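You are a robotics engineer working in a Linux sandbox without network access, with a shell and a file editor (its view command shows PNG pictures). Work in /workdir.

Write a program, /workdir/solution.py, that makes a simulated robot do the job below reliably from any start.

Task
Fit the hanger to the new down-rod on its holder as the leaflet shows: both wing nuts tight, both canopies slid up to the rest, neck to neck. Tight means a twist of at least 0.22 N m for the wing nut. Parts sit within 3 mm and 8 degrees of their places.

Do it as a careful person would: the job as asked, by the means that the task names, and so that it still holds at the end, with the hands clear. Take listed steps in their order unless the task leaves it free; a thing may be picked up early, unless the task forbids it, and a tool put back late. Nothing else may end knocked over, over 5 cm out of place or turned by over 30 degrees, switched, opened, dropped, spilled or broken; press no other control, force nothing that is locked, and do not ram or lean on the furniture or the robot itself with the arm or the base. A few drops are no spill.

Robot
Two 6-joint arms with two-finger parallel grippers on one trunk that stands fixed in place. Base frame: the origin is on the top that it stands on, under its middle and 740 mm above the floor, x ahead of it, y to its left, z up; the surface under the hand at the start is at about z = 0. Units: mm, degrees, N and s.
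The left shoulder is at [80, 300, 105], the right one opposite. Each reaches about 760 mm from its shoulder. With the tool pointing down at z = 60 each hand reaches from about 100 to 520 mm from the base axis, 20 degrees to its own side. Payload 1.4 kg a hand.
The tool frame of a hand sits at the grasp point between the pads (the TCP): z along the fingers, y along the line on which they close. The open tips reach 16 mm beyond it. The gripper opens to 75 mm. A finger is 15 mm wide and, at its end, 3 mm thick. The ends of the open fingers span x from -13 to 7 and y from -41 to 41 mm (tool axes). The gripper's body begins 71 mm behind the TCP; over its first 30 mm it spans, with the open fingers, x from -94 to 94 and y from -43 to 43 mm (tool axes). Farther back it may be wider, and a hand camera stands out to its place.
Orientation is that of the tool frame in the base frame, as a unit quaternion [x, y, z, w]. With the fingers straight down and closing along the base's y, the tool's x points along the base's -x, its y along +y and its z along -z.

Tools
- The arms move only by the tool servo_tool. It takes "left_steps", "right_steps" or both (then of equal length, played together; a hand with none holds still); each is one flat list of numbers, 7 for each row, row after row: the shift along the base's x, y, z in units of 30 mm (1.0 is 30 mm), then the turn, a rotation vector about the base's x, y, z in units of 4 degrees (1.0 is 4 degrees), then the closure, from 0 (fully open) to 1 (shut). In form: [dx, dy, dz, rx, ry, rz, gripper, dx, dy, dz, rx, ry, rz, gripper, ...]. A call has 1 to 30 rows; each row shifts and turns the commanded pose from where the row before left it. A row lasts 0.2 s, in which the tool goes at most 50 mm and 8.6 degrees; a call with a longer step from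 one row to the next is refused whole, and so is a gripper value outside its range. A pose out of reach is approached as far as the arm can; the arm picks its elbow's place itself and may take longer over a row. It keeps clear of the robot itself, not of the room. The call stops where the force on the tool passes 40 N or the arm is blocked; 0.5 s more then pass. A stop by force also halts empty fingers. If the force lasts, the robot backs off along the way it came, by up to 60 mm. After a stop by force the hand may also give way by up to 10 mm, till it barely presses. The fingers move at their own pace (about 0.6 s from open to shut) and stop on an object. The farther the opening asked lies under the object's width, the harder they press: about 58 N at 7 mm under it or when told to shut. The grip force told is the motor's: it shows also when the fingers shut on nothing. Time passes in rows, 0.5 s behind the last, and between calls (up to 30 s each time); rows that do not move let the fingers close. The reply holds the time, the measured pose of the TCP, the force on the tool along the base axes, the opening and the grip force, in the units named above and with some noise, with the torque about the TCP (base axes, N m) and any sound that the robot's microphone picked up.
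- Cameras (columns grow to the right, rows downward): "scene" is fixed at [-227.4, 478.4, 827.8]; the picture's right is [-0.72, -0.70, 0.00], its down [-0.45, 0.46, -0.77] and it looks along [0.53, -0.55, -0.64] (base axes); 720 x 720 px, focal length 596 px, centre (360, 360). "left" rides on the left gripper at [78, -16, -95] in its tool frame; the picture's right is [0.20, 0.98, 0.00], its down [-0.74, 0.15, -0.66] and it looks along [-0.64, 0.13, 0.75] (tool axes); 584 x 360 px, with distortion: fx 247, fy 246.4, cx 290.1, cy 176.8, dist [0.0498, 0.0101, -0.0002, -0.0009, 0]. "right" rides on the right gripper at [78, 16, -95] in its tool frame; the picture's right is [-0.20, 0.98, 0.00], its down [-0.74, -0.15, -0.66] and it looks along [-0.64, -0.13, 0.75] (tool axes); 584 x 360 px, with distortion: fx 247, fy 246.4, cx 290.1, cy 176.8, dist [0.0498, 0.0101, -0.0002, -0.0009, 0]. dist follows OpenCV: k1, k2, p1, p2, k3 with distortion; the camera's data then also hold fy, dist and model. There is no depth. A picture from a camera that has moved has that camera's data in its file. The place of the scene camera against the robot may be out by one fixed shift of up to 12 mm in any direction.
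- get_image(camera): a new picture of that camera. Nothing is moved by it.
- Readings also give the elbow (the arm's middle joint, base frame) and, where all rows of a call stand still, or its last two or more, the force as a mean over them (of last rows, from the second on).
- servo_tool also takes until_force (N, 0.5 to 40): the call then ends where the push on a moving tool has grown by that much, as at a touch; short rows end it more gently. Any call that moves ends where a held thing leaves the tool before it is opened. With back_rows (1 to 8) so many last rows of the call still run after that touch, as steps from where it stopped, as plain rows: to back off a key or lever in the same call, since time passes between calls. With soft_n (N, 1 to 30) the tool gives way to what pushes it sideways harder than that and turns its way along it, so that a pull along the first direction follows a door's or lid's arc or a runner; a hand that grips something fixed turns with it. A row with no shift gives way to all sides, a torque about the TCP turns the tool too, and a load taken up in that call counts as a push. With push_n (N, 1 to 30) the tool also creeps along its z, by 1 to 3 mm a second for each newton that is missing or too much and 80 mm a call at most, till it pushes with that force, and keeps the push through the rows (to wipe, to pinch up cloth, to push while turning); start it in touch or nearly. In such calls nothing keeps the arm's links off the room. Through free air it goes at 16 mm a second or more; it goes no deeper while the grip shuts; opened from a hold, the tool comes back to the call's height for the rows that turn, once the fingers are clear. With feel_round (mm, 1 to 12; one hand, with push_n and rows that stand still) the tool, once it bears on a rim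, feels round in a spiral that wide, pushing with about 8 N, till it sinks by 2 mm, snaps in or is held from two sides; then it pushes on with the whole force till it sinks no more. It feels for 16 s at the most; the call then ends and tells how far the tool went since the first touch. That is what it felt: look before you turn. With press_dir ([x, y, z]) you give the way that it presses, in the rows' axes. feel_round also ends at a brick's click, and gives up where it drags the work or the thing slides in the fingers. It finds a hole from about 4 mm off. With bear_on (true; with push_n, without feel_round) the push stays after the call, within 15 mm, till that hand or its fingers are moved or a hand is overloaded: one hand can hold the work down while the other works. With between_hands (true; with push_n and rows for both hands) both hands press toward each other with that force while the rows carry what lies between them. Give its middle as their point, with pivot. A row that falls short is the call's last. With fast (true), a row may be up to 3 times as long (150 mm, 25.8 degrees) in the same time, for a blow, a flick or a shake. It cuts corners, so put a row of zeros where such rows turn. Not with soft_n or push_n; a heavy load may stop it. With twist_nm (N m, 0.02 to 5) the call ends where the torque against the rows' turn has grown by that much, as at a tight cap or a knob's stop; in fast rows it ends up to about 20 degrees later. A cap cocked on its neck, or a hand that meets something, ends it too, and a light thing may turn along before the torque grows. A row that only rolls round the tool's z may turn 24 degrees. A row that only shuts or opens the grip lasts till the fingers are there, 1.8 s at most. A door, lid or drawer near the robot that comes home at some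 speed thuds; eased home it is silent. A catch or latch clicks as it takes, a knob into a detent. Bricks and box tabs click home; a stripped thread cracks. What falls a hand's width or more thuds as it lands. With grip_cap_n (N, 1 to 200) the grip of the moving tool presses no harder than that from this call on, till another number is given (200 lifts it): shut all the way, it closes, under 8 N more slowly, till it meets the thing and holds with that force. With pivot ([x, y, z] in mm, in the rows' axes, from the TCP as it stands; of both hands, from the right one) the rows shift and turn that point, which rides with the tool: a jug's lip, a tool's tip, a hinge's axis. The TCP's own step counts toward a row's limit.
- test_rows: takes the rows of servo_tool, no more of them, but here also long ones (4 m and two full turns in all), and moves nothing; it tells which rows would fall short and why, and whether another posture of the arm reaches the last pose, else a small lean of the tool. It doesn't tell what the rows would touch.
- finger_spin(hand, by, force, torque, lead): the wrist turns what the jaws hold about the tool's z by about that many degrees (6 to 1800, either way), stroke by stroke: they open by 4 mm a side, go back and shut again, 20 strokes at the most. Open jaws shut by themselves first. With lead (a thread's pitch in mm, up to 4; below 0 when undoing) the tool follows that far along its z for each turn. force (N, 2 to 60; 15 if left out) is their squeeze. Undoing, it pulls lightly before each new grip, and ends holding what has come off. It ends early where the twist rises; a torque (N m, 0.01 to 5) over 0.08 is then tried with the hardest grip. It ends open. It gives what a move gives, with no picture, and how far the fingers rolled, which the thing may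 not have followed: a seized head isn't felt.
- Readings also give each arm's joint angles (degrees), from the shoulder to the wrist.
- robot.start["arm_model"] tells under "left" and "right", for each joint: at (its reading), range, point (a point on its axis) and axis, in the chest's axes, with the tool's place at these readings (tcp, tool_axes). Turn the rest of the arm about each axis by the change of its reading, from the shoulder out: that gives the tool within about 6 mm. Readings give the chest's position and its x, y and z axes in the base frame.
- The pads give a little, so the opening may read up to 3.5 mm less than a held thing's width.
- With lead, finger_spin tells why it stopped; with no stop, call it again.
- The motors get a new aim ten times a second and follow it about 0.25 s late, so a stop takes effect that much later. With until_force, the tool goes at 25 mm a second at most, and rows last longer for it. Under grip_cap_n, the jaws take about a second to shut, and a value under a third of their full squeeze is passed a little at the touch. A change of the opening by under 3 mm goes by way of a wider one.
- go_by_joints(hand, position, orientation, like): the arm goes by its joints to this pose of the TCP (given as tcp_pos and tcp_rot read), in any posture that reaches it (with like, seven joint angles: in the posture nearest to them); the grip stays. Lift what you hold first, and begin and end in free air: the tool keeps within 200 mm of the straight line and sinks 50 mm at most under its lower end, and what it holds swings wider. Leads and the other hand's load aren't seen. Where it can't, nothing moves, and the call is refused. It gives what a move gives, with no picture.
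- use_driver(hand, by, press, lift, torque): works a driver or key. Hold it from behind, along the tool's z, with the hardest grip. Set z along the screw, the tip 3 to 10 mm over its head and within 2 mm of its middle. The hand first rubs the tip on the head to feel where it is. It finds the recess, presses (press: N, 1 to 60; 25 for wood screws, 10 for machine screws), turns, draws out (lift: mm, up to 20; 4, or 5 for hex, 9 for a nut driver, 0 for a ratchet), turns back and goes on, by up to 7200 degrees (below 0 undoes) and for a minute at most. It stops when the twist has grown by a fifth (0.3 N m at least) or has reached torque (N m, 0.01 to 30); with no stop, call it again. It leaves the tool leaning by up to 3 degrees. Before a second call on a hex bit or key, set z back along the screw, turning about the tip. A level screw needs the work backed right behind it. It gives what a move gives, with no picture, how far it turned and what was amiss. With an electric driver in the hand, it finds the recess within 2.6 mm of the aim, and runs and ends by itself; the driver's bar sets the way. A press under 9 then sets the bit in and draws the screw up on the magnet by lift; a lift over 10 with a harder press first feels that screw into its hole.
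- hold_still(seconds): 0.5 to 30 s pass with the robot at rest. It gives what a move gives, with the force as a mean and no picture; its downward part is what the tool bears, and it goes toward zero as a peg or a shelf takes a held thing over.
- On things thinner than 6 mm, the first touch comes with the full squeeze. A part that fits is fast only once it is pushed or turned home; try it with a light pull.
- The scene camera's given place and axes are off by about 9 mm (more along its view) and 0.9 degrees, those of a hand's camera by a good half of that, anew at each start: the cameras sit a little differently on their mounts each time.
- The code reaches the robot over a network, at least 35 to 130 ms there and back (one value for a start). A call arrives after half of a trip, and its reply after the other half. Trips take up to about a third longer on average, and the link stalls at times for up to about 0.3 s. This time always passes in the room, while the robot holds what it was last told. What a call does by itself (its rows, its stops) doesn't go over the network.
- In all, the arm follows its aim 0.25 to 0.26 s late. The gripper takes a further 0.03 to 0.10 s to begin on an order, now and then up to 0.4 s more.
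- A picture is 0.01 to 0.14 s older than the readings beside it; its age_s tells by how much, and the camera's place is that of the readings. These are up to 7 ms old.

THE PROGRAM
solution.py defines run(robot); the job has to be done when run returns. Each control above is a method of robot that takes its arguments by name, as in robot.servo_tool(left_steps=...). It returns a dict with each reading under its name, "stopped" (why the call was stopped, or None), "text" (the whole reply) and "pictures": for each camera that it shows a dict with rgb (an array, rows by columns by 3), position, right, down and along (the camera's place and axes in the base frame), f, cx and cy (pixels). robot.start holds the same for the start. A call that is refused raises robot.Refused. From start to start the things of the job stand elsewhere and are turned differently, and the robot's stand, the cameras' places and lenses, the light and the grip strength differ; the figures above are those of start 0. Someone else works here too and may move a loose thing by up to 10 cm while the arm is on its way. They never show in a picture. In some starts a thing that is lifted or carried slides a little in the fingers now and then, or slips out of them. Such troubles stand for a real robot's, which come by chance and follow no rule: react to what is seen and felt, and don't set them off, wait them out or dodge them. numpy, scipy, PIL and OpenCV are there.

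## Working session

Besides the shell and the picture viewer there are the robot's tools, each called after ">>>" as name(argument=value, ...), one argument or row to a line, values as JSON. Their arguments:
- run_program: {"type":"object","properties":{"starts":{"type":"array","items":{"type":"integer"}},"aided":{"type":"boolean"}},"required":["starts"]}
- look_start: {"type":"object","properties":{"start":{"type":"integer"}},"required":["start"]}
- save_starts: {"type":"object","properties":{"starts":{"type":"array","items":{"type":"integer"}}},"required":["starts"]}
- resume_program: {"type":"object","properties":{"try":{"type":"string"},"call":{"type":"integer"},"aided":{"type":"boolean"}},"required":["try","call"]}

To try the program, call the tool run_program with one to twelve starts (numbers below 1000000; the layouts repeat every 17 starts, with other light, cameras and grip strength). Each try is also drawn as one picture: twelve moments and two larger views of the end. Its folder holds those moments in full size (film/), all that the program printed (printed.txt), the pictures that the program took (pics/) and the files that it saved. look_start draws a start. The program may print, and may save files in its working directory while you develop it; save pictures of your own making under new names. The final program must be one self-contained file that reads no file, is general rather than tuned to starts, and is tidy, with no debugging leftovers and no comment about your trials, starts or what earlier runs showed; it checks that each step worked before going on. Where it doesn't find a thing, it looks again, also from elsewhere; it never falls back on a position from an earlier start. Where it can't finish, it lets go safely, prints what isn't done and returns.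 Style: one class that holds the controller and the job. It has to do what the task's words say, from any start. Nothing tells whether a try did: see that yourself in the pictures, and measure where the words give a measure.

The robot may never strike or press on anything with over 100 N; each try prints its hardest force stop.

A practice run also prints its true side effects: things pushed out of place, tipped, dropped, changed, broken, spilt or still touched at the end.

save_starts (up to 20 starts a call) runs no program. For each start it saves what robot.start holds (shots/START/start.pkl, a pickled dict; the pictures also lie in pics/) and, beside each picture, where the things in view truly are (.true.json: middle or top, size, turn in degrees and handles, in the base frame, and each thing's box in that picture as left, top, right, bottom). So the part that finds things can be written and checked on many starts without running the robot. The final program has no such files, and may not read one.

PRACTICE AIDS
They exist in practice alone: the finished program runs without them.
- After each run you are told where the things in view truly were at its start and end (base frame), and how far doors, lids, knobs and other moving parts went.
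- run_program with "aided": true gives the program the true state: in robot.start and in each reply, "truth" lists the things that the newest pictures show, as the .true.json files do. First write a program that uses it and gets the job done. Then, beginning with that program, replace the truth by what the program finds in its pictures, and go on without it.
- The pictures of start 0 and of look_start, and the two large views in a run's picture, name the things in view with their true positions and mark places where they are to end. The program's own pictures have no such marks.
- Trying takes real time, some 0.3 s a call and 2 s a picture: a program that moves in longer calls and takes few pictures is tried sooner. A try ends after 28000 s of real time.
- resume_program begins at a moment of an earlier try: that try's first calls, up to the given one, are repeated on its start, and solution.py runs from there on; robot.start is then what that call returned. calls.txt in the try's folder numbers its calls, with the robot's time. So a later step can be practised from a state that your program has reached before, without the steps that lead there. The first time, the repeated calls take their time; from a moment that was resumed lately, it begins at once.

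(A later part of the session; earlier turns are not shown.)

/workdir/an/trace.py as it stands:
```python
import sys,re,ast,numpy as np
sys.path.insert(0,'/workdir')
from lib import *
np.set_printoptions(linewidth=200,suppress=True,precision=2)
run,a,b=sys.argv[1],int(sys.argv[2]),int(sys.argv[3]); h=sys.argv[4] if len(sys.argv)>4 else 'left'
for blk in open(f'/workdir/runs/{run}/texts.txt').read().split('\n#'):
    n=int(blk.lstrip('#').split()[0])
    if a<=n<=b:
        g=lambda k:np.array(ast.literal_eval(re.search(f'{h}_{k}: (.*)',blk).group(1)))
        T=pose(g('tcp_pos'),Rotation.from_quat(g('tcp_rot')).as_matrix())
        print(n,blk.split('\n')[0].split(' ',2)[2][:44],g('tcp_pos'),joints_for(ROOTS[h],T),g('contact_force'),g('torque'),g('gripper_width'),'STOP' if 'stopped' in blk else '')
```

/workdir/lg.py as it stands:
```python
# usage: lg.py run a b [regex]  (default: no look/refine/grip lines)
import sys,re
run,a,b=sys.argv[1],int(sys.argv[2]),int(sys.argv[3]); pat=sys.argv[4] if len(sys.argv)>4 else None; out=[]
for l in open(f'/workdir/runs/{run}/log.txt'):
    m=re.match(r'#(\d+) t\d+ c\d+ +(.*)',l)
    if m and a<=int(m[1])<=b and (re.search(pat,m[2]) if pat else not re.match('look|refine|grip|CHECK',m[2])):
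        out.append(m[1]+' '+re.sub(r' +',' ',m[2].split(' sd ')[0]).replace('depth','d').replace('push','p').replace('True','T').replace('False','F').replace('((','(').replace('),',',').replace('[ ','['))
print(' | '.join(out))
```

>>> run_program(
  starts=[680,682,683,684,686,687,688,689,690,691,694,696],
  aided=true,
)

```text
start 680: the program ran to its end; ended at 1529 s after 821 calls; force stops 0; side effects: none; picture: runs/023_start680/film.png
truly, at the start (base frame, mm): hanger bolt middle [467.0, 48.0, 21.0], turned 70.0 degrees; hanger strap middle [315.0, 15.0, 14.0], turned -77.0 degrees; new down-rod middle [251.0, -219.0, 9.0], turned 81.0 degrees; brass bush middle [555.0, 98.0, 9.0], turned 55.0 degrees; rubber reel middle [579.0, 330.0, 9.0], turned -83.0 degrees; hanger strap middle [355.0, -228.0, 2.0], turned -81.0 degrees; wide washer middle [428.0, 187.0, 9.0], turned -98.0 degrees; wide washer middle [331.0, 155.0, 9.0], turned -66.0 degrees; new canopy middle [438.0, -401.0, 26.0], turned 11.0 degrees; wing nut middle [209.0, 141.0, 9.0], turned -107.0 degrees; wing nut middle [384.0, -72.0, 9.0], turned 161.0 degrees; yellow plug middle [399.0, 342.0, 7.0], turned -90.0 degrees; yellow test lead middle [287.0, 400.0, 3.0]; yellow plug middle [399.0, 458.0, 7.0], turned -90.0 degrees; hanger leaflet middle [606.0, -150.0, 214.0], turned -90.0 degrees; black plug middle [399.0, 517.0, 7.0], turned -90.0 degrees
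truly, at the end (base frame, mm): hanger bolt middle [460.0, -50.0, 56.0], turned -156.0 degrees; hanger bolt middle [460.0, 14.0, 56.0], turned -91.0 degrees; hanger strap middle [460.0, -18.0, 42.0], turned -91.0 degrees; new down-rod middle [460.0, -185.0, 53.0], turned -90.0 degrees; rubber reel middle [461.0, 14.0, 53.0], turned -132.0 degrees; hanger strap middle [459.0, -18.0, 63.0], turned 90.0 degrees; wide washer middle [460.0, 15.0, 66.0], turned 151.0 degrees; wide washer middle [459.0, -50.0, 66.0], turned -160.0 degrees; new canopy middle [460.0, -285.0, 52.0], turned 90.0 degrees; new canopy middle [460.0, -232.0, 52.0], turned -90.0 degrees; wing nut middle [460.0, 14.0, 76.0], turned -79.0 degrees; wing nut middle [460.0, -50.0, 76.0], turned 134.0 degrees; hanger leaflet middle [606.0, -150.0, 214.0], turned -90.0 degrees; yellow test lead middle [287.0, 400.0, 3.0]; yellow plug middle [399.0, 342.0, 7.0], turned -90.0 degrees
The hanger and both canopies are fitted.
fitted 13 troubles 2

start 682: the program ran to its end; ended at 1704 s after 906 calls; force stops 0; side effects: none; picture: runs/023_start682/film.png
truly, at the start (base frame, mm): hanger bolt middle [457.0, 183.0, 21.0], turned -1.0 degrees; hanger bolt middle [387.0, -289.0, 21.0], turned 118.0 degrees; hanger strap middle [309.0, -97.0, 14.0], turned -100.0 degrees; new down-rod middle [354.0, -549.0, 9.0], turned -87.0 degrees; brass bush middle [479.0, -45.0, 9.0], turned 35.0 degrees; rubber reel middle [405.0, -134.0, 9.0], turned -148.0 degrees; hanger strap middle [303.0, -239.0, 9.0], turned -90.0 degrees; wide washer middle [403.0, 118.0, 9.0], turned -93.0 degrees; wide washer middle [333.0, 48.0, 13.0], turned -60.0 degrees; new canopy middle [409.0, -372.0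, 26.0], turned -98.0 degrees; new canopy middle [602.0, -620.0, 26.0], turned 93.0 degrees; wing nut middle [423.0, -20.0, 6.0], turned -144.0 degrees; wing nut middle [209.0, -96.0, 9.0], turned -168.0 degrees; yellow plug middle [399.0, 242.0, 7.0], turned -90.0 degrees; yellow plug middle [399.0, 358.0, 7.0], turned -90.0 degrees; yellow test lead middle [287.0, 300.0, 3.0]
truly, at the end (base frame, mm): hanger strap middle [460.0, -118.0, 42.0], turned 89.0 degrees; new down-rod middle [460.0, -285.0, 53.0], turned -90.0 degrees; rubber reel middle [460.0, -86.0, 52.0], turned -163.0 degrees; hanger strap middle [460.0, -118.0, 63.0], turned 90.0 degrees; wide washer middle [460.0, -86.0, 66.0], turned 6.0 degrees; wide washer middle [460.0, -149.0, 66.0], turned -55.0 degrees; new canopy middle [460.0, -332.0, 52.0], turned -90.0 degrees; new canopy middle [460.0, -385.0, 52.0], turned 90.0 degrees; wing nut middle [460.0, -86.0, 76.0], turned -59.0 degrees; wing nut middle [460.0, -150.0, 76.0], turned 118.0 degrees; hanger leaflet middle [606.0, -250.0, 214.0], turned -90.0 degrees; yellow test lead middle [287.0, 300.0, 3.0]; black plug middle [399.0, 417.0, 7.0], turned -90.0 degrees; yellow plug middle [399.0, 358.0, 7.0], turned -90.0 degrees; yellow plug middle [399.0, 242.0, 7.0], turned -90.0 degrees
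The hanger and both canopies are fitted.
fitted 13 troubles 4

start 683: the program ran to its end; ended at 1408 s after 760 calls; force stops 0; side effects: none; picture: runs/023_start683/film.png
truly, at the start (base frame, mm): hanger bolt middle [248.0, 262.0, 21.0], turned -30.0 degrees; hanger bolt middle [361.0, 518.0, 29.0], turned 29.0 degrees; hanger strap middle [408.0, 216.0, 2.0], turned -103.0 degrees; new down-rod middle [313.0, -259.0, 9.0], turned -26.0 degrees; brass bush middle [360.0, 303.0, 9.0], turned -158.0 degrees; rubber reel middle [451.0, 482.0, 17.0], turned 80.0 degrees; hanger strap middle [363.0, 79.0, 3.0], turned -61.0 degrees; wide washer middle [379.0, 475.0, 9.0], turned -66.0 degrees; wide washer middle [320.0, 455.0, 9.0], turned -95.0 degrees; new canopy middle [141.0, 11.0, 26.0], turned -98.0 degrees; new canopy middle [594.0, -340.0, 26.0], turned 134.0 degrees; wing nut middle [111.0, 505.0, 9.0], turned 81.0 degrees; yellow test lead middle [287.0, 700.0, 3.0]; yellow plug middle [399.0, 642.0, 7.0], turned -90.0 degrees; black plug middle [399.0, 817.0, 7.0], turned -90.0 degrees
truly, at the end (base frame, mm): hanger bolt middle [460.0, 314.0, 56.0], turned -156.0 degrees; hanger bolt middle [460.0, 250.0, 56.0], turned -36.0 degrees; hanger strap middle [460.0, 282.0, 42.0], turned 89.0 degrees; new down-rod middle [460.0, 115.0, 53.0], turned -90.0 degrees; rubber reel middle [460.0, 315.0, 52.0], turned -158.0 degrees; hanger strap middle [460.0, 282.0, 63.0], turned 89.0 degrees; wide washer middle [460.0, 314.0, 66.0], turned -89.0 degrees; wide washer middle [460.0, 250.0, 66.0], turned -59.0 degrees; new canopy middle [187.0, -41.0, 26.0], turned 20.0 degrees; new canopy middle [594.0, -340.0, 26.0],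 turned 134.0 degrees; wing nut middle [460.0, 250.0, 76.0], turned 112.0 degrees; wing nut middle [460.0, 314.0, 76.0], turned -83.0 degrees; yellow plug middle [399.0, 642.0, 7.0], turned -90.0 degrees
Stopped: the hand was stopped
Not fitted: the first canopy, the second canopy
fitted 11 troubles 9

start 684: the program ran to its end; ended at 1526 s after 840 calls; force stops 0; side effects: none; picture: runs/023_start684/film.png
truly, at the start (base frame, mm): hanger bolt middle [222.0, 381.0, 21.0], turned 122.0 degrees; hanger bolt middle [603.0, 511.0, 21.0], turned 138.0 degrees; hanger strap middle [261.0, 225.0, 2.0], turned -88.0 degrees; new down-rod middle [153.0, 13.0, 9.0], turned 117.0 degrees; brass bush middle [449.0, 486.0, 17.0], turned -31.0 degrees; rubber reel middle [414.0, 303.0, 9.0], turned -94.0 degrees; hanger strap middle [386.0, 67.0, 2.0], turned -66.0 degrees; wide washer middle [309.0, 494.0, 9.0], turned -123.0 degrees; wide washer middle [357.0, 512.0, 9.0], turned -88.0 degrees; new canopy middle [362.0, -3.0, 26.0], turned 28.0 degrees; new canopy middle [412.0, -343.0, 26.0], turned 100.0 degrees; wing nut middle [363.0, 583.0, 9.0], turned -101.0 degrees; wing nut middle [401.0, 215.0, 9.0], turned 92.0 degrees; yellow test lead middle [287.0, 700.0, 3.0]; yellow plug middle [399.0, 642.0, 7.0], turned -90.0 degrees; yellow plug middle [399.0, 758.0, 7.0], turned -90.0 degrees
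truly, at the end (base frame, mm): new down-rod middle [461.0, 115.0, 53.0], turned 90.0 degrees; new canopy middle [461.0, 69.0, 52.0], turned -90.0 degrees; new canopy middle [461.0, 13.0, 52.0], turned 90.0 degrees; hanger leaflet middle [606.0, 150.0, 214.0], turned -90.0 degrees
The hanger and both canopies are fitted.
fitted 13 troubles 0

start 686: the program ran to its end; ended at 598 s after 316 calls; force stops 0; side effects: none; picture: runs/023_start686/film.png
truly, at the start (base frame, mm): hanger bolt middle [449.0, 437.0, 21.0], turned 110.0 degrees; hanger bolt middle [404.0, 20.0, 5.0], turned -179.0 degrees; hanger strap middle [287.0, 159.0, 2.0], turned -106.0 degrees; new down-rod middle [354.0, -338.0, 9.0], turned 105.0 degrees; brass bush middle [203.0, 320.0, 9.0], turned 87.0 degrees; rubber reel middle [409.0, 186.0, 9.0], turned -136.0 degrees; hanger strap middle [314.0, -44.0, 9.0], turned -84.0 degrees; wide washer middle [337.0, 359.0, 13.0], turned -113.0 degrees; wide washer middle [395.0, 356.0, 9.0], turned -81.0 degrees; new canopy middle [467.0, -118.0, 26.0], turned 97.0 degrees; new canopy middle [111.0, -158.0, 26.0], turned -60.0 degrees; wing nut middle [227.0, 446.0, 9.0], turned 136.0 degrees; wing nut middle [486.0, 58.0, 17.0], turned 178.0 degrees; yellow plug middle [399.0, 492.0, 7.0], turned -90.0 degrees; yellow test lead middle [287.0, 550.0, 3.0]; yellow plug middle [399.0, 608.0, 7.0], turned -90.0 degrees
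truly, at the end (base frame, mm): hanger bolt middle [460.0, 164.0, 56.0], turned -90.0 degrees; hanger bolt middle [460.0, 100.0, 56.0], turned -152.0 degrees; hanger strap middle [460.0, 132.0, 42.0], turned 89.0 degrees; new down-rod middle [462.0, -35.0, 53.0], turned 85.0 degrees; brass bush middle [460.0, 164.0, 53.0], turned 71.0 degrees; rubber reel middle [409.0, 186.0, 9.0], turned -136.0 degrees; hanger strap middle [314.0, -44.0, 9.0], turned -84.0 degrees; wide washer middle [395.0, 356.0, 9.0], turned -81.0 degrees; new canopy middle [111.0, -158.0, 26.0], turned -60.0 degrees; wing nut middle [222.0, -77.0, 9.0], turned -87.0 degrees; yellow test lead middle [287.0, 550.0, 3.0]; yellow plug middle [399.0, 492.0, 7.0], turned -90.0 degrees; yellow plug middle [399.0, 608.0, 7.0], turned -90.0 degrees; black plug middle [399.0, 667.0, 7.0], turned -90.0 degrees
Stopped: a place is out of reach
Not fitted: the rod, the reel, the upper strap, the outer washer, the inner washer, the inner wing nut, the outer wing nut, the first canopy, the second canopy
fitted 4 troubles 9

start 687: the program ran to its end; ended at 1417 s after 799 calls; force stops 0; side effects: none; picture: runs/023_start687/film.png
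truly, at the start (base frame, mm): hanger bolt middle [570.0, -7.0, 21.0], turned 134.0 degrees; hanger bolt middle [260.0, -219.0, 21.0], turned -129.0 degrees; hanger strap middle [269.0, -356.0, 2.0], turned -81.0 degrees; new down-rod middle [181.0, -676.0, 9.0], turned 61.0 degrees; brass bush middle [312.0, -21.0, 9.0], turned 83.0 degrees; rubber reel middle [600.0, -108.0, 9.0], turned 96.0 degrees; hanger strap middle [384.0, -519.0, 2.0], turned -72.0 degrees; wide washer middle [385.0, -88.0, 9.0], turned -62.0 degrees; wide washer middle [378.0, -163.0, 9.0], turned -106.0 degrees; new canopy middle [438.0, -694.0, 26.0], turned 129.0 degrees; new canopy middle [342.0, -783.0, 26.0], turned 101.0 degrees; wing nut middle [503.0, 18.0, 9.0], turned -18.0 degrees; wing nut middle [448.0, -128.0, 17.0], turned -70.0 degrees; black plug middle [399.0, 217.0, 7.0], turned -90.0 degrees; yellow plug middle [399.0, 158.0, 7.0], turned -90.0 degrees; hanger leaflet middle [606.0, -450.0, 214.0], turned -90.0 degrees
truly, at the end (base frame, mm): hanger bolt middle [460.0, -350.0, 56.0], turned 84.0 degrees; hanger strap middle [460.0, -318.0, 42.0], turned -90.0 degrees; new down-rod middle [461.0, -485.0, 53.0], turned 90.0 degrees; brass bush middle [460.0, -286.0, 53.0], turned 9.0 degrees; rubber reel middle [460.0, -287.0, 52.0], turned 36.0 degrees; hanger strap middle [461.0, -318.0, 63.0], turned 90.0 degrees; wide washer middle [460.0, -286.0, 66.0], turned 81.0 degrees; wide washer middle [461.0, -350.0, 66.0], turned -137.0 degrees; new canopy middle [461.0, -532.0, 52.0], turned -89.0 degrees; new canopy middle [461.0, -585.0, 52.0], turned 91.0 degrees; wing nut middle [460.0, -286.0, 76.0], turned -61.0 degrees; wing nut middle [460.0, -350.0,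 76.0], turned -94.0 degrees; hanger leaflet middle [606.0, -450.0, 214.0], turned -90.0 degrees
The hanger and both canopies are fitted.
fitted 13 troubles 1

start 688: the program ran to its end; ended at 1597 s after 851 calls; force stops 0; side effects: none; picture: runs/023_start688/film.png
truly, at the start (base frame, mm): hanger bolt middle [373.0, 346.0, 29.0], turned 179.0 degrees; hanger bolt middle [190.0, 194.0, 21.0], turned 144.0 degrees; hanger strap middle [274.0, 205.0, 2.0], turned -107.0 degrees; new down-rod middle [156.0, -71.0, 9.0], turned 85.0 degrees; brass bush middle [228.0, 513.0, 9.0], turned 88.0 degrees; rubber reel middle [396.0, 207.0, 9.0], turned 26.0 degrees; hanger strap middle [326.0, -19.0, 4.0], turned -80.0 degrees; wide washer middle [421.0, 341.0, 9.0], turned -116.0 degrees; wide washer middle [361.0, 387.0, 9.0], turned -63.0 degrees; new canopy middle [428.0, -336.0, 26.0], turned -44.0 degrees; new canopy middle [398.0, -183.0, 26.0], turned 22.0 degrees; wing nut middle [329.0, 495.0, 9.0], turned -56.0 degrees; wing nut middle [593.0, 360.0, 9.0], turned 138.0 degrees; yellow plug middle [399.0, 542.0, 7.0], turned -90.0 degrees; hanger leaflet middle [606.0, 50.0, 214.0], turned -90.0 degrees; yellow test lead middle [287.0, 600.0, 3.0]
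truly, at the end (base frame, mm): hanger bolt middle [460.0, 150.0, 56.0], turned 144.0 degrees; hanger bolt middle [460.0, 214.0, 56.0], turned 144.0 degrees; hanger strap middle [461.0, 182.0, 42.0], turned -90.0 degrees; new down-rod middle [461.0, 15.0, 53.0], turned 90.0 degrees; rubber reel middle [460.0, 213.0, 52.0], turned -107.0 degrees; hanger strap middle [460.0, 182.0, 63.0], turned -89.0 degrees; wide washer middle [460.0, 214.0, 66.0], turned 36.0 degrees; wide washer middle [460.0, 150.0, 66.0], turned 71.0 degrees; new canopy middle [461.0, -32.0, 52.0], turned -90.0 degrees; wing nut middle [460.0, 150.0, 76.0], turned -111.0 degrees; wing nut middle [460.0, 214.0, 76.0], turned 106.0 degrees; hanger leaflet middle [606.0, 50.0, 214.0], turned -90.0 degrees
The hanger and both canopies are fitted.
fitted 13 troubles 1

start 689: the program ran to its end; ended at 1467 s after 783 calls; force stops 0; side effects: none; picture: runs/023_start689/film.png
truly, at the start (base frame, mm): hanger bolt middle [522.0, 421.0, 29.0], turned -106.0 degrees; hanger bolt middle [438.0, 448.0, 29.0], turned 37.0 degrees; hanger strap middle [255.0, 202.0, 2.0], turned -73.0 degrees; new down-rod middle [148.0, 100.0, 9.0], turned -104.0 degrees; brass bush middle [330.0, 583.0, 9.0], turned 29.0 degrees; rubber reel middle [394.0, 151.0, 9.0], turned -77.0 degrees; hanger strap middle [369.0, 63.0, 2.0], turned -79.0 degrees; wide washer middle [411.0, 507.0, 9.0], turned -55.0 degrees; wide washer middle [359.0, 441.0, 9.0], turned -71.0 degrees; new canopy middle [393.0, -214.0, 26.0], turned -108.0 degrees; wing nut middle [495.0, 613.0, 9.0], turned 141.0 degrees; wing nut middle [575.0, 423.0, 9.0], turned 28.0 degrees; yellow test lead middle [287.0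, 700.0, 3.0]; yellow plug middle [399.0, 642.0, 7.0], turned -90.0 degrees; yellow plug middle [399.0, 758.0, 7.0], turned -90.0 degrees; black plug middle [399.0, 817.0, 7.0], turned -90.0 degrees
truly, at the end (base frame, mm): hanger bolt middle [460.0, 250.0, 56.0], turned 24.0 degrees; hanger strap middle [460.0, 282.0, 42.0], turned 90.0 degrees; new down-rod middle [460.0, 115.0, 53.0], turned -90.0 degrees; rubber reel middle [460.0, 314.0, 52.0], turned 160.0 degrees; hanger strap middle [461.0, 282.0, 63.0], turned 90.0 degrees; wide washer middle [460.0, 314.0, 66.0], turned 128.0 degrees; wide washer middle [460.0, 250.0, 66.0], turned 82.0 degrees; new canopy middle [461.0, 15.0, 52.0], turned 90.0 degrees; new canopy middle [461.0, 69.0, 52.0], turned -90.0 degrees; wing nut middle [460.0, 250.0, 76.0], turned 89.0 degrees; wing nut middle [460.0, 314.0, 76.0], turned -93.0 degrees; hanger leaflet middle [606.0, 151.0, 214.0], turned -90.0 degrees
The hanger and both canopies are fitted.
fitted 13 troubles 1

start 690: the program ran to its end; ended at 1665 s after 918 calls; force stops 0; side effects: none; picture: runs/023_start690/film.png
truly, at the start (base frame, mm): hanger bolt middle [326.0, -245.0, 21.0], turned -67.0 degrees; hanger bolt middle [441.0, -197.0, 21.0], turned -161.0 degrees; hanger strap middle [336.0, -351.0, 2.0], turned -80.0 degrees; new down-rod middle [115.0, -601.0, 9.0], turned -59.0 degrees; brass bush middle [371.0, -202.0, 9.0], turned -39.0 degrees; rubber reel middle [158.0, -227.0, 9.0], turned 0.0 degrees; hanger strap middle [225.0, -394.0, 2.0], turned -76.0 degrees; wide washer middle [260.0, -37.0, 17.0], turned -90.0 degrees; wide washer middle [326.0, -119.0, 9.0], turned -65.0 degrees; new canopy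 middle [366.0, -506.0, 26.0], turned 34.0 degrees; new canopy middle [391.0, -773.0, 26.0], turned 3.0 degrees; wing nut middle [358.0, -63.0, 17.0], turned 35.0 degrees; wing nut middle [559.0, -112.0, 9.0], turned 150.0 degrees; black plug middle [349.0, 267.0, 7.0], turned -90.0 degrees; yellow plug middle [349.0, 208.0, 7.0], turned -90.0 degrees; hanger leaflet middle [556.0, -400.0, 214.0], turned -90.0 degrees
truly, at the end (base frame, mm): hanger strap middle [410.0, -268.0, 63.0], turned 90.0 degrees; new down-rod middle [411.0, -435.0, 53.0], turned -90.0 degrees; rubber reel middle [410.0, -236.0, 52.0], turned -91.0 degrees; hanger strap middle [410.0, -268.0, 42.0], turned -91.0 degrees; wide washer middle [410.0, -236.0, 66.0], turned 36.0 degrees; wide washer middle [411.0, -300.0, 66.0], turned 52.0 degrees; new canopy middle [411.0, -482.0, 52.0], turned -90.0 degrees; new canopy middle [411.0, -536.0, 52.0], turned 89.0 degrees; wing nut middle [410.0, -300.0, 76.0], turned -80.0 degrees; wing nut middle [410.0, -236.0, 76.0], turned 108.0 degrees; hanger leaflet middle [556.0, -400.0, 214.0], turned -90.0 degrees; yellow test lead middle [237.0, 150.0, 3.0]
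The hanger and both canopies are fitted.
fitted 13 troubles 3

start 691: the program ran to its end; ended at 1605 s after 928 calls; force stops 0; side effects: none; picture: runs/023_start691/film.png
truly, at the start (base frame, mm): hanger bolt middle [508.0, 359.0, 21.0], turned -3.0 degrees; hanger strap middle [385.0, 82.0, 2.0], turned -119.0 degrees; new down-rod middle [269.0, -196.0, 9.0], turned -6.0 degrees; brass bush middle [397.0, 216.0, 17.0], turned 127.0 degrees; rubber reel middle [462.0, 341.0, 9.0], turned -91.0 degrees; hanger strap middle [271.0, -30.0, 2.0], turned -87.0 degrees; wide washer middle [357.0, 270.0, 9.0], turned -115.0 degrees; wide washer middle [359.0, 189.0, 9.0], turned -99.0 degrees; new canopy middle [414.0, -370.0, 26.0], turned 99.0 degrees; new canopy middle [381.0, -453.0, 26.0], turned 64.0 degrees; wing nut middle [478.0, 108.0, 9.0], turned 124.0 degrees; yellow plug middle [399.0, 392.0, 7.0], turned -90.0 degrees; yellow test lead middle [287.0, 450.0, 3.0]; yellow plug middle [399.0, 508.0, 7.0], turned -90.0 degrees; hanger leaflet middle [606.0, -100.0, 214.0], turned -90.0 degrees; black plug middle [399.0, 567.0, 7.0], turned -90.0 degrees
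truly, at the end (base frame, mm): hanger bolt middle [460.0, 64.0, 56.0], turned -36.0 degrees; hanger bolt middle [460.0, 0.0, 56.0], turned 85.0 degrees; hanger strap middle [460.0, 32.0, 42.0], turned -90.0 degrees; new down-rod middle [461.0, -135.0, 53.0], turned -90.0 degrees; rubber reel middle [460.0, 64.0, 52.0], turned -134.0 degrees; hanger strap middle [460.0, 32.0, 63.0], turned -91.0 degrees; wide washer middle [461.0, 0.0, 66.0], turned 3.0 degrees; wide washer middle [460.0, 64.0, 66.0], turned 54.0 degrees; new canopy middle [461.0, -181.0, 52.0], turned -90.0 degrees; new canopy middle [461.0, -235.0, 52.0], turned 89.0 degrees; wing nut middle [460.0, 0.0, 76.0], turned 145.0 degrees; wing nut middle [460.0, 64.0, 76.0], turned 47.0 degrees; hanger leaflet middle [606.0, -100.0, 214.0], turned -90.0 degrees; yellow test lead middle [287.0, 450.0, 3.0]; yellow plug middle [399.0, 508.0, 7.0], turned -90.0 degrees; black plug middle [399.0, 567.0, 7.0], turned -90.0 degrees
The hanger and both canopies are fitted.
fitted 13 troubles 4

start 694: the program ran to its end; ended at 1669 s after 793 calls; force stops 0; side effects: none; picture: runs/023_start694/film.png
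truly, at the start (base frame, mm): hanger bolt middle [611.0, 395.0, 21.0], turned 80.0 degrees; hanger bolt middle [318.0, 497.0, 21.0], turned 156.0 degrees; hanger strap middle [388.0, 91.0, 2.0], turned -101.0 degrees; new down-rod middle [142.0, -35.0, 9.0], turned -94.0 degrees; brass bush middle [464.0, 380.0, 17.0], turned 17.0 degrees; rubber reel middle [456.0, 280.0, 13.0], turned -150.0 degrees; hanger strap middle [305.0, 69.0, 12.0], turned -70.0 degrees; wide washer middle [322.0, 393.0, 9.0], turned -105.0 degrees; wide washer middle [408.0, 367.0, 9.0], turned -71.0 degrees; new canopy middle [251.0, -335.0, 26.0], turned 69.0 degrees; new canopy middle [589.0, -327.0, 26.0], turned -32.0 degrees; wing nut middle [432.0, 413.0, 17.0], turned -3.0 degrees; wing nut middle [465.0, 98.0, 17.0], turned -97.0 degrees; yellow plug middle [399.0, 542.0, 7.0], turned -90.0 degrees; hanger leaflet middle [606.0, 47.0, 214.0], turned -90.0 degrees; yellow test lead middle [287.0, 600.0, 3.0]
truly, at the end (base frame, mm): hanger bolt middle [460.0, 150.0, 56.0], turned 84.0 degrees; hanger bolt middle [460.0, 214.0, 56.0], turned -30.0 degrees; hanger strap middle [460.0, 182.0, 63.0], turned 90.0 degrees; new down-rod middle [461.0, 15.0, 53.0], turned -90.0 degrees; rubber reel middle [460.0, 213.0, 53.0], turned -136.0 degrees; hanger strap middle [459.0, 182.0, 42.0], turned 90.0 degrees; wide washer middle [460.0, 214.0, 66.0], turned -97.0 degrees; wide washer middle [461.0, 150.0, 66.0], turned -114.0 degrees; new canopy middle [251.0, -335.0, 26.0], turned 69.0 degrees; new canopy middle [589.0, -327.0, 26.0], turned -32.0 degrees; wing nut middle [460.0, 150.0, 76.0], turned -88.0 degrees; wing nut middle [465.0, 98.0, 17.0], turned -97.0 degrees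; yellow test lead middle [287.0, 600.0, 3.0]; yellow plug middle [399.0, 542.0, 7.0], turned -90.0 degrees; yellow plug middle [399.0, 658.0, 7.0], turned -90.0 degrees; black plug middle [399.0, 717.0, 7.0], turned -90.0 degrees
Stopped: no way was found to take the wing nut
Not fitted: the outer wing nut, the first canopy, the second canopy
fitted 10 troubles 9

start 696: the program ran to its end; ended at 2412 s after 1107 calls; force stops 0; side effects: none; picture: runs/023_start696/film.png
truly, at the start (base frame, mm): hanger bolt middle [507.0, 494.0, 21.0], turned -119.0 degrees; hanger bolt middle [272.0, 237.0, 21.0], turned -38.0 degrees; hanger strap middle [373.0, 197.0, 2.0], turned -69.0 degrees; new down-rod middle [175.0, -161.0, 11.0], turned -19.0 degrees; brass bush middle [470.0, 270.0, 9.0], turned -136.0 degrees; hanger strap middle [386.0, -33.0, 2.0], turned -64.0 degrees; wide washer middle [379.0, 410.0, 9.0], turned -99.0 degrees; wide washer middle [395.0, 359.0, 9.0], turned -106.0 degrees; new canopy middle [415.0, -297.0, 26.0], turned 34.0 degrees; new canopy middle [608.0, -279.0, 26.0], turned -62.0 degrees; wing nut middle [525.0, 312.0, 17.0], turned 12.0 degrees; wing nut middle [242.0, 279.0, 9.0], turned 152.0 degrees; yellow plug middle [399.0, 542.0, 7.0], turned -90.0 degrees; hanger leaflet middle [608.0, 51.0, 214.0], turned -91.0 degrees; yellow test lead middle [287.0, 600.0, 3.0]
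truly, at the end (base frame, mm): hanger strap middle [460.0, 182.0, 42.0], turned 90.0 degrees; new down-rod middle [460.0, 15.0, 53.0], turned 90.0 degrees; rubber reel middle [460.0, 214.0, 52.0], turned 113.0 degrees; hanger strap middle [460.0, 182.0, 63.0], turned -90.0 degrees; wide washer middle [460.0, 214.0, 66.0], turned 33.0 degrees; wide washer middle [460.0, 149.0, 66.0], turned 22.0 degrees; new canopy middle [461.0, -33.0, 52.0], turned -90.0 degrees; new canopy middle [608.0, -279.0, 26.0], turned -62.0 degrees; wing nut middle [460.0, 214.0, 76.0], turned 106.0 degrees; wing nut middle [460.0, 150.0, 76.0], turned 74.0 degrees; yellow test lead middle [287.0, 600.0, 3.0]; yellow plug middle [399.0, 542.0, 7.0], turned -90.0 degrees; yellow plug middle [399.0, 658.0, 7.0], turned -90.0 degrees; black plug middle [399.0, 717.0, 7.0], turned -90.0 degrees
  ,  0.  ],
        [-0.5 , -0.87,  0.  ,  0.  ],
        [ 0.  ,  0.  ,  1.  ,  0.  ],
        [ 0.  ,  0.  ,  0.  ,  1.  ]],

       [[-0.71,  0.71,  0.  ,  0.  ],
        [-0.71, -0.71,  0.  ,  0.  ],
        [ 0.  ,  0.  ,  1.  ,  0.  ],
        [ 0.  ,  0.  ,  0.  ,  1.  ]],

       [[-0.5 ,  0.87,  0.  ,  0.  ],
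        [-0.87, -0.5 ,  0.  ,  0.  ],
        [ 0.  ,  0.  ,  1.  ,  0.  ],
        [ 0.  ,  0.  ,  0.  ,  1.  ]],

       [[-0.26,  0.97,  0.  ,  0.  ],
        [-0.97, -0.26,  0.  ,  0.  ],
        [ 0.  ,  0.  ,  1.  ,  0.  ],
        [ 0.  ,  0.  ,  0.  ,  1.  ]],

       [[-0.  ,  1.  ,  0.  ,  0.  ],
        [-1.  , -0.  ,  0.  ,  0.  ],
        [ 0.  ,  0.  ,  1.  ,  0.  ],
        [ 0.  ,  0.  ,  0.  ,  1.  ]],

       [[ 0.26,  0.97,  0.  ,  0.  ],
        [-0.97,  0.26,  0.  ,  0.  ],
        [ 0.  ,  0.  ,  1.  ,  0.  ],
        [ 0.  ,  0.  ,  0.  ,  1.  ]],

       [[ 0.5 ,  0.87,  0.  ,  0.  ],
        [-0.87,  0.5 ,  0.  ,  0.  ],
        [ 0.  ,  0.  ,  1.  ,  0.  ],
        [ 0.  ,  0.  ,  0.  ,  1.  ]],

       [[ 0.71,  0.71,  0.  ,  0.  ],
        [-0.71,  0.71,  0.  ,  0.  ],
        [ 0.  ,  0.  ,  1.  ,  0.  ],
        [ 0.  ,  0.  ,  0.  ,  1.  ]],

       [[ 0.87,  0.5 ,  0.  ,  0.  ],
        [-0.5 ,  0.87,  0.  ,  0.  ],
        [ 0.  ,  0.  ,  1.  ,  0.  ],
        [ 0.  ,  0.  ,  0.  ,  1.  ]],

       [[ 0.97,  0.26,  0.  ,  0.  ],
        [-0.26,  0.97,  0.  ,  0.  ],
        [ 0.  ,  0.  ,  1.  ,  0.  ],
        [ 0.  ,  0.  ,  0.  ,  1.  ]]]), rests=[array([[ 1.,  0.,  0.,  0.],
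       [ 0.,  1.,  0.,  0.],
       [ 0.,  0.,  1., 26.],
       [ 0.,  0.,  0.,  1.]]), array([[ 1.  ,  0.  ,  0.  ,  0.  ],
       [ 0.  ,  0.55, -0.84,  0.  ],
       [ 0.  ,  0.84,  0.55, 26.07],
       [ 0.  ,  0.  ,  0.  ,  1.  ]]), array([[ 1. ,  0. ,  0. ,  0. ],
       [ 0. , -1. , -0. ,  0. ],
       [ 0. ,  0. , -1. , 25.5],
       [ 0. ,  0. ,  0. ,  1. ]])]), frame=array([[   1.  ,   -0.  ,   -0.  ,  147.92],
       [   0.  ,    1.  ,   -0.  , -493.39],
       [   0.  ,    0.  ,    1.  ,   26.35],
       [   0.  ,    0.  ,    0.  ,    1.  ]]), spread=array([[2.  , 0.  , 0.  , 0.  , 0.  , 0.  ],
       [0.  , 2.  , 0.  , 0.  , 0.  , 0.  ],
       [0.  , 0.  , 0.6 , 0.  , 0.  , 0.  ],
       [0.  , 0.  , 0.  , 0.38, 0.  , 0.  ],
       [0.  , 0.  , 0.  , 0.  , 0.38, 0.  ],
       [0.  , 0.  , 0.  , 0.  , 0.  , 2.53]]), moves=0, replans=0, pushes=0, hanging=False, plan=None)
Not fitted: the second canopy
fitted 12 troubles 9
```

```bash
cd /workdir; for s in 680 682 683 686 687 688 689 690 691 694 696; do echo "== $s: $(python lg.py 023_start$s 0 3000 'TROUBLE' | sed 's/TROUBLE //g; s/Trouble //g' | cut -c1-600)"; done; python lg.py 023_start683 690 800 | cut -c1-1500;  python lg.py 023_start686 225 330 | cut -c1-2500
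```

```text
== 680: 333 Missing washer | 351 Missing washer
== 682: 328 the arm was stopped on its way | 611 the hand was stopped | 621 Missing wing nut | 859 Missing canopy
== 683: 244 the rod lies badly in the fingers | 743 the hand was stopped | 745 the hand was stopped | 747 the hand was stopped | 749 the hand was stopped | 751 the hand was stopped | 753 the hand was stopped | 755 the hand was stopped | 757 the hand was stopped
== 686: 238 Missing rod | 296 a place is out of reach | 298 a place is out of reach | 300 a place is out of reach | 302 a place is out of reach | 304 a place is out of reach | 306 a place is out of reach | 308 a place is out of reach | 310 a place is out of reach
== 687: 745 the hand was stopped
== 688: 332 the hand was stopped
== 689: 676 Missing canopy
== 690: 145 Missing bolt | 187 the arm was stopped on its way | 266 Missing canopy
== 691: 118 Missing bolt | 189 Missing bush | 340 Missing washer | 672 the wing nut does not go onto its place
== 694: 213 Missing wing nut | 234 Missing wing nut | 767 no way was found to take the wing nut | 767 no way was found to take the wing nut | 773 Missing wing nut | 792 no way was found to take the wing nut | 792 no way was found to take the wing nut | 792 no way was found to take the wing nut | 792 no way was found to take the wing nut
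== 696: 228 Missing rod | 719 Missing canopy | 737 Missing canopy | 842 no way was found to take the canopy | 914 Missing canopy | 930 Missing canopy | 1026 no way was found to take the canopy | 1090 Missing canopy | 1106 Missing canopy
694 nut 21 0 [0.22 -0.39 76.15] 92.08 | 699 nut 22 0 [0.2 -0.4 75.82] 88.65 | 705 nut 23 0 [0.33 -0.37 75.67] 91.04 | 708 twist 26.61 0.19 13.5 3.5 | 709 twist 25.81 0.23 13.5 4.7 | 710 twist 23.5 0.31 13.5 5.9 | 711 twist 20.83 0.31 13.5 6.49 | 712 twist 17.99 0.34 13.5 6.91 | 713 twist 14.92 0.36 13.5 7.24 | 714 twist 12.01 0.41 13.5 7.45 | 715 twist 9.3 0.46 13.5 7.45 | 723 nut 25 0 [-0.44 -64.46 76.02] 111.96 | 725 twist 112.82 0.41 37.4 3.5 | 726 twist 112.3 0.44 37.4 3.5 | 728 PLAN canopy right 1.8 0.0 F 3.0 [0. 0. 1.] [-280. -360. 26.07] 0 | 743 TROUBLE Trouble the hand was stopped | 745 TROUBLE Trouble the hand was stopped | 747 TROUBLE Trouble the hand was stopped | 749 TROUBLE Trouble the hand was stopped | 751 TROUBLE Trouble the hand was stopped | 753 TROUBLE Trouble the hand was stopped | 755 TROUBLE Trouble the hand was stopped | 757 TROUBLE Trouble the hand was stopped | 760 END
228 PLAN aside wing nut 2.0 T [-240. -240. 11.36] [0.02 0.17 0.98] | 234 PLAN rod left 4.91 33.5 F 19.0 [0. 0. 1.] [0. -199.2 52.5] 0 | 238 TROUBLE Missing rod | 252 doubtful rod [-31.8 -568.75 9.44] 0.88 0.38 F | 260 found rod [-32.64 -569.03 9.88] 0.91 T | 260 PLAN rod right 6.17 33.5 F 19.0 [0. 0. 1.] [0. -199.2 52.5] 0 | 275 p 2.5 d 0.99 off 1.25 [-0.11 -1.24 -0. ] | 276 p 5.5 d 2.31 off 1.64 [-0.46 -1.58 -0. ] | 277 try 0 d -1.1 off 1.72 | 282 p 2.5 d -0.69 off 0.21 [0.2 -0.04 -0. ] | 287 p 2.5 d -0.81 off 1.56 [0.12 -0.63 -0. ] | 292 p 2.5 d 1.14 off 1.15 [-0.92 0.15 -0. ] | 293 p 5.5 d 3.89 off 1.09 [-1.5 -0.62 -0. ] | 294 try 3 d -0.62 off 1.32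 | 296 TROUBLE Trouble a place is out of reach | 298 TROUBLE Trouble a place is out of reach | 300 TROUBLE Trouble a place is out of reach | 302 TROUBLE Trouble a place is out of reach | 304 TROUBLE Trouble a place is out of reach | 306 TROUBLE Trouble a place is out of reach | 308 TROUBLE Trouble a place is out of reach | 310 TROUBLE Trouble a place is out of reach | 316 END
```

```bash
cd /workdir; grep -h -B0 "stopped\|out of reach\|short" runs/023_start68{2,3,7,8}/texts.txt runs/023_start690/texts.txt | cut -c1-170 | sort | uniq -c | sort -rn | head -14; cd an; python trace.py 023_start683 736 748 right; python trace.py 023_start686 272 298 right | cut -c1-130; cd ..;  python lg.py 023_start686 260 297 'grip|refine' | cut -c1-2200
```

```text
     27 --
      4 stopped in row 3 (right hand): the torque grew by the amount asked; the commanded pose is now the measured one
      4 right hand out of reach, approached as far as the arm can: row 1 (row 1: the arm would meet the robot's body; short by 7.0 mm and 1.0 degrees)
      4 right hand out of reach, approached as far as the arm can: row 1 (row 1: the arm would meet the robot's body; short by 6.0 mm and 1.0 degrees)
      2 stopped in row 12 (right hand): the held thing left the tool; the commanded pose is now the measured one
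      1 stopped in row 9 (left hand): the torque grew by the amount asked; the commanded pose is now the measured one
      1 stopped in row 8 (left hand): the torque grew by the amount asked; the commanded pose is now the measured one
      1 stopped in row 8 (left hand): the held thing left the tool; the commanded pose is now the measured one
      1 stopped in row 5 (right hand): the torque grew by the amount asked; the commanded pose is now the measured one
      1 stopped in row 4 (right hand): the held thing left the tool; the commanded pose is now the measured one
      1 stopped in row 3 (left hand): the torque grew by the amount asked; the commanded pose is now the measured one
      1 stopped in row 13 (right hand): the torque grew by the amount asked; the commanded pose is now the measured one
      1 stopped in row 11 (right hand): the torque grew by the amount asked; the commanded pose is now the measured one
      1 stopped in row 11 (left hand): the torque grew by the amount asked; the commanded pose is now the measured one
736 {'right_steps': 2, 'grip_cap_n': 200} [173.5  11.   58.9] [ 72.55  22.75  92.13  65.09  -1.85 -27.67] [1.5 1.9 8.1] [-0.06  0.31 -0.02] 3.9 
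737 {'right_steps': 8} [175.1  10.7  85.5] [ 72.22  21.68  87.48  70.53  -1.98 -27.75] [2.1 6.5 0.9] [ 0.03  0.01 -0.01] 3.5 
739 {'right_steps': 20} [178.8 -88.1  61.8] [ 80.   -38.16 157.41  15.18  34.55  23.27] [-1.8 -1.4  1.5] [-0.09  0.09  0.06] 3.5 
741 {'right_steps': 8} [186.6 -87.1  46.8] [ 77.44 -36.55 161.4    7.35  33.13  22.07] [-1.1  0.7  2.6] [-0.04  0.04 -0.04] 3.5 
742 {'right_steps': 2} [186.  -86.7  46. ] [ 77.2  -36.39 161.31   7.44  32.45  21.85] [-0.9 -1.8 -0.1] [ 0.04  0.   -0.06] 15.6 
743 {'right_steps': 8} [173.7 -91.9  57.8] [ 81.04 -41.24 159.96  14.55  34.81  24.98] [ 2.1  1.4 -3. ] [0.05 0.02 0.  ] 15.6 
744 {'right_steps': 2} [173.7 -92.4  57.6] [ 81.15 -41.19 159.93  14.77  35.11  25.44] [ 2.7  1.8 -2.6] [ 0.05 -0.03  0.01] 15.6 
745 {'right_steps': 8} [173.4 -92.3  58.1] [ 81.24 -41.31 159.88  14.91  35.16  25.62] [ 3.   1.4 -1.7] [ 0.12 -0.03  0.03] 15.6 
746 {'right_steps': 2} [173.4 -92.4  58.1] [ 81.23 -41.35 159.89  14.93  35.15  25.61] [ 3.4  2.2 -1.1] [ 0.08 -0.05 -0.01] 15.6 
747 {'right_steps': 8} [173.4 -92.4  58.1] [ 81.23 -41.35 159.89  14.93  35.15  25.61] [ 1.8  1.6 -2.5] [ 0.07 -0.02 -0.01] 15.6 
748 {'right_steps': 2} [173.4 -92.4  58.1] [ 81.23 -41.35 159.89  14.93  35.15  25.61] [ 1.3  1.3 -2.1] [ 0.08 -0.05  0.03] 15.6 
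273 {'right_steps': 6} [455.2  46.  102.6] [ 50.96  48.25  47.32  62.78  21.27 -44.16] [5.  7.9 0.4] [ 0.15  0.14 -0.01] 17.9 
275 {'right_steps': 5} [454.7  47.4  98.7] [ 51.2   47.44  49.89  60.45  21.62 -44.19] [5.9 7.8 0.6] [0.21 0.08 0.  ] 17.9 
276 {'right_steps': 5} [454.8  47.7  97.2] [ 51.29  47.06  51.08  59.33  21.91 -44.14] [5.2 6.8 1.7] [0.25 0.11 0.02] 17.9 
278 {'right_steps': 7} [454.5  47.2 110.5] [ 51.29  47.02  48.18  61.94  21.95 -44.04] [2.5 2.1 0.1] [ 0.16 -0.04  0.  ] 17.9 
280 {'right_steps': 5} [453.2  47.8 103.1] [ 51.8   51.7   41.22  67.47  23.52 -42.74] [-5.7 -8.3 -5. ] [0.22 0.03 0.07] 17.9 
282 {'right_steps': 6} [453.7  47.   98.4] [ 51.8   51.06  43.62  65.6   23.88 -42.74] [3.2 4.7 0.9] [0.25 0.09 0.03] 17.9 
283 {'right_steps': 7} [454.   47.3 113.5] [ 51.77  52.2   38.05  69.78  23.77 -42.81] [-2.3 -3.  -2.6] [ 0.19 -0.03  0.04] 17.9 
285 {'right_steps': 5} [453.4  48.5 102.7] [ 51.92  52.88  39.17  68.85  23.84 -42.74] [1.4 0.8 0.6] [ 0.16  0.08 -0.01] 17.9 
287 {'right_steps': 6} [454.5  48.8  98.5] [ 51.91  52.75  40.49  67.55  24.09 -42.73] [-5.2 -8.1 -4.6] [0.2  0.05 0.02] 17.9 
288 {'right_steps': 7} [455.2  48.3 111.2] [ 51.81  53.96  35.32  71.35  24.07 -42.86] [-5.9 -8.  -4.8] [ 0.17 -0.02  0.  ] 17.9 
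290 {'right_steps': 5} [453.1  46.5  98.9] [ 51.98  54.49  37.08  70.72  24.63 -42.08] [ 4.   3.7 -0.1] [0.16 0.14 0.12] 17.9 
292 {'right_steps': 4} [454.4  46.4  96.5] [ 52.05  53.15  40.51  67.86  25.33 -42.06] [6.6 7.1 1.6] [0.23 0.09 0.02] 18.0 
293 {'right_steps': 4} [455.   47.2  93.9] [ 52.04  53.86  39.74  68.15  25.32 -42.  ] [3.8 4.2 2.9] [0.29 0.07 0.01] 18.0 
295 {'right_steps': 7} [455.   46.6 106.9] [ 52.    55.24  34.12  72.41  25.33 -41.88] [-6.  -9.7 -4. ] [0.17 0.   0.03] 18.0 
297 {'right_steps': 2} [455.   46.6 106.9] [ 52.    55.24  34.12  72.41  25.33 -41.88] [-5.3 -9.  -3.3] [ 0.16 -0.04 -0.01] 18.0 
263 refine rod T 0.91 11 [0.32 0.04 0.02 -0.43 1.5 0.03] [-32.33 -568.99 9.9 ] | 265 refine rod T 0.87 15 [0.15 -0.05 0.14 -0.43 1.64 0.14] [-32.16 -569.06 10.02] | 270 grip T [(0.85, 13)] [-0.07 0.24 0.66 -0.06 -0.63 0.21] | 272 grip T [(0.85, 13)] [0.02 0.02 0.2 0.01 -0.14 0. ] | 272 refine bolt F 0.0 0 [0. 0. 0. 0. 0. 0.] [-0.01 0.18 55.49] | 272 refine bolt T 0.98 15 [-0.15 0.08 0. -0.05 -0.1 0. ] [0.09 -63.89 55.55] | 274 grip T [(0.85, 13)] [-0. -0. -0.03 0. 0.02 -0. ] | 277 grip T [(0.86, 14)] [-0.21 0.11 3.16 0.01 -2.84 0.1 ] | 279 grip T [(0.85, 14)] [-0. -0.05 0.12 0. -0.1 -0.04] | 279 refine bolt F 0.0 0 [0. 0. 0. 0. 0. 0.] [-0.01 0.18 55.49] | 279 refine bolt T 1.0 11 [-0.17 0.09 -0. -0.05 -0.11 0.01] [-0. -63.85 55.55] | 281 grip T [(0.85, 14)] [-0.01 0.04 -0.05 -0. 0.03 0.03] | 284 grip T [(0.79, 14)] [-0.01 0.04 0.5 0.01 -0.42 0.03] | 284 refine bolt F 0.0 0 [0. 0. 0. 0. 0. 0.] [-0.01 0.18 55.49] | 284 refine bolt T 0.91 11 [-0.1 0.06 -0. -0.03 -0.06 0.01] [-0.06 -63.82 55.55] | 286 grip T [(0.78, 14)] [-0. -0.04 0.04 -0. -0.04 -0.03] | 289 grip T [(0.8, 15)] [-0.03 0.01 1.05 -0.01 -0.91 0.01] | 289 refine bolt F 0.0 0 [0. 0. 0. 0. 0. 0.]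 [-0.01 0.18 55.49] | 289 refine bolt T 0.88 9 [-0.1 0.05 -0. -0.02 -0.05 0.01] [-0.11 -63.8 55.55] | 291 grip T [(0.79, 15)] [-0.03 -0.04 0.22 0.02 -0.21 -0.03] | 294 grip T [(0.2, 12, (0.81, 15)] [0.06 -0.1 4.35 -0.21 -3.93 -0.08] | 296 grip T [(0.79, 15)] [-0.02 -0.05 0. -0.04 -0.03 -0.03] | 296 refine bolt F 0.0 0 [0. 0. 0. 0. 0. 0.] [-0.01 0.18 55.49] | 296 refine bolt F 0.8 5 [-0.09 0.05 -0. -0.02 -0.05 0.01] [-0.11 -63.8 55.55]
```

```bash
cd /workdir; python lg.py 023_start694 60 262 'wing nut|PLAN rod|any way' | cut -c1-2600; echo; python lg.py 023_start696 660 1110 'PLAN|TROUBLE|found|doubt|refine canopy F' | cut -c1-2600
```

```text
107 found wing nut [-27.23 199.28 16.74] 0.83 F | 107 found wing nut [5.49 -116.33 16.7 ] 0.89 F | 210 PLAN wing nut left 2.86 0.0 F 15.0 [0. 0. 1.] [-220. -220. 8.7] 0 | 213 refine wing nut F 0.18 23 [2.82 0.56 -0.03 0.05 0.06 1.46] [5.49 -116.33 16.7 ] | 213 TROUBLE Missing wing nut | 228 found wing nut [5.22 -116.35 16.69] 0.82 F | 228 PLAN wing nut left 2.76 0.0 F 15.0 [0. 0. 1.] [-220. -220. 8.7] 0 | 232 refine wing nut T 0.76 23 [-0.04 0.33 -0.04 -0. -0.01 -0.37] [5.18 -116.02 16.66] | 234 refine wing nut F 0.0 0 [-7.37 1.06 -2.05 1.72 1.2 12.74] [5.27 -115.82 16.64] | 234 TROUBLE Missing wing nut | 251 doubtful wing nut [5.37 -115.87 16.68] 0.41 0.12 F | 256 any way up 0.37 0.81 76.45 155.06 | 256 doubtful wing nut [-6.89 -77.61 46.23] 0.33 0.11 F | 260 any way up 0.19 0.26 48.23 56.86

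675 PLAN canopy right 3.51 95.9 F 27.0 [0. 0. 1.] [0. -246.6 52.5] 0 | 717 PLAN canopy right 2.52 76.8 F 3.0 [0. 0. 1.] [0. -298.6 52.5] 0 | 719 refine canopy F 0.0 0 [2.58 -0.19 -0.43 1.42 -0.92 1.2 ] [147.89 -492.86 25.87] | 719 TROUBLE Missing canopy | 735 found canopy [147.85 -493.08 25.91] 0.76 F | 735 PLAN canopy right 2.72 76.8 F 3.0 [0. 0. 1.] [0. -298.6 52.5] 0 | 737 refine canopy F 0.0 0 [2.57 -0.2 -0.43 1.39 -0.96 1.2 ] [147.85 -493.08 25.91] | 737 TROUBLE Missing canopy | 771 doubtful canopy [169.72 -496.84 26.03] 0.27 0.5 F | 775 doubtful canopy [163.61 -478.15 25.94] 0.27 0.43 F | 842 TROUBLE Trouble no way was found to take the canopy | 912 found canopy [148.02 -494.78 26.37] 0.67 F | 912 PLAN canopy right 2.54 76.8 F 3.0 [0. 0. 1.] [0. -298.6 52.5] 0 | 914 refine canopy F 0.0 0 [2.45 1.44 -0.43 -1.63 -0.35 1.21] [148.02 -494.78 26.37] | 914 TROUBLE Missing canopy | 928 found canopy [147.99 -494.06 26.29] 0.68 F | 928 PLAN canopy right 2.63 76.8 F 3.0 [0. 0. 1.] [0. -298.6 52.5] 0 | 930 refine canopy F 0.0 0 [2.6 -0.21 -0.43 1.42 -0.92 1.2 ] [147.99 -494.06 26.29] | 930 TROUBLE Missing canopy | 1026 TROUBLE Trouble no way was found to take the canopy | 1088 found canopy [147.75 -493.82 26.48] 0.73 F | 1088 PLAN canopy right 2.63 76.8 F 3.0 [0. 0. 1.] [0. -298.6 52.5] 0 | 1090 refine canopy F 0.0 0 [2.57 -0.21 -0.43 1.41 -0.93 1.2 ] [147.75 -493.82 26.48] | 1090 TROUBLE Missing canopy | 1104 found canopy [147.92 -493.39 26.35] 0.8 F | 1104 PLAN canopy right 2.59 76.8 F 3.0 [0. 0. 1.] [0. -298.6 52.5] 0 | 1106 refine canopy F 0.0 0 [2.57 -0.21 -0.43 1.41 -0.93 1.2 ] [147.92 -493.39 26.35] | 1106 TROUBLE Missing canopy
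```

```bash
cd /workdir/an; python show.py 023_start694 213 232 234 023_start696 719 full s=600
```

```text
(no output)
```

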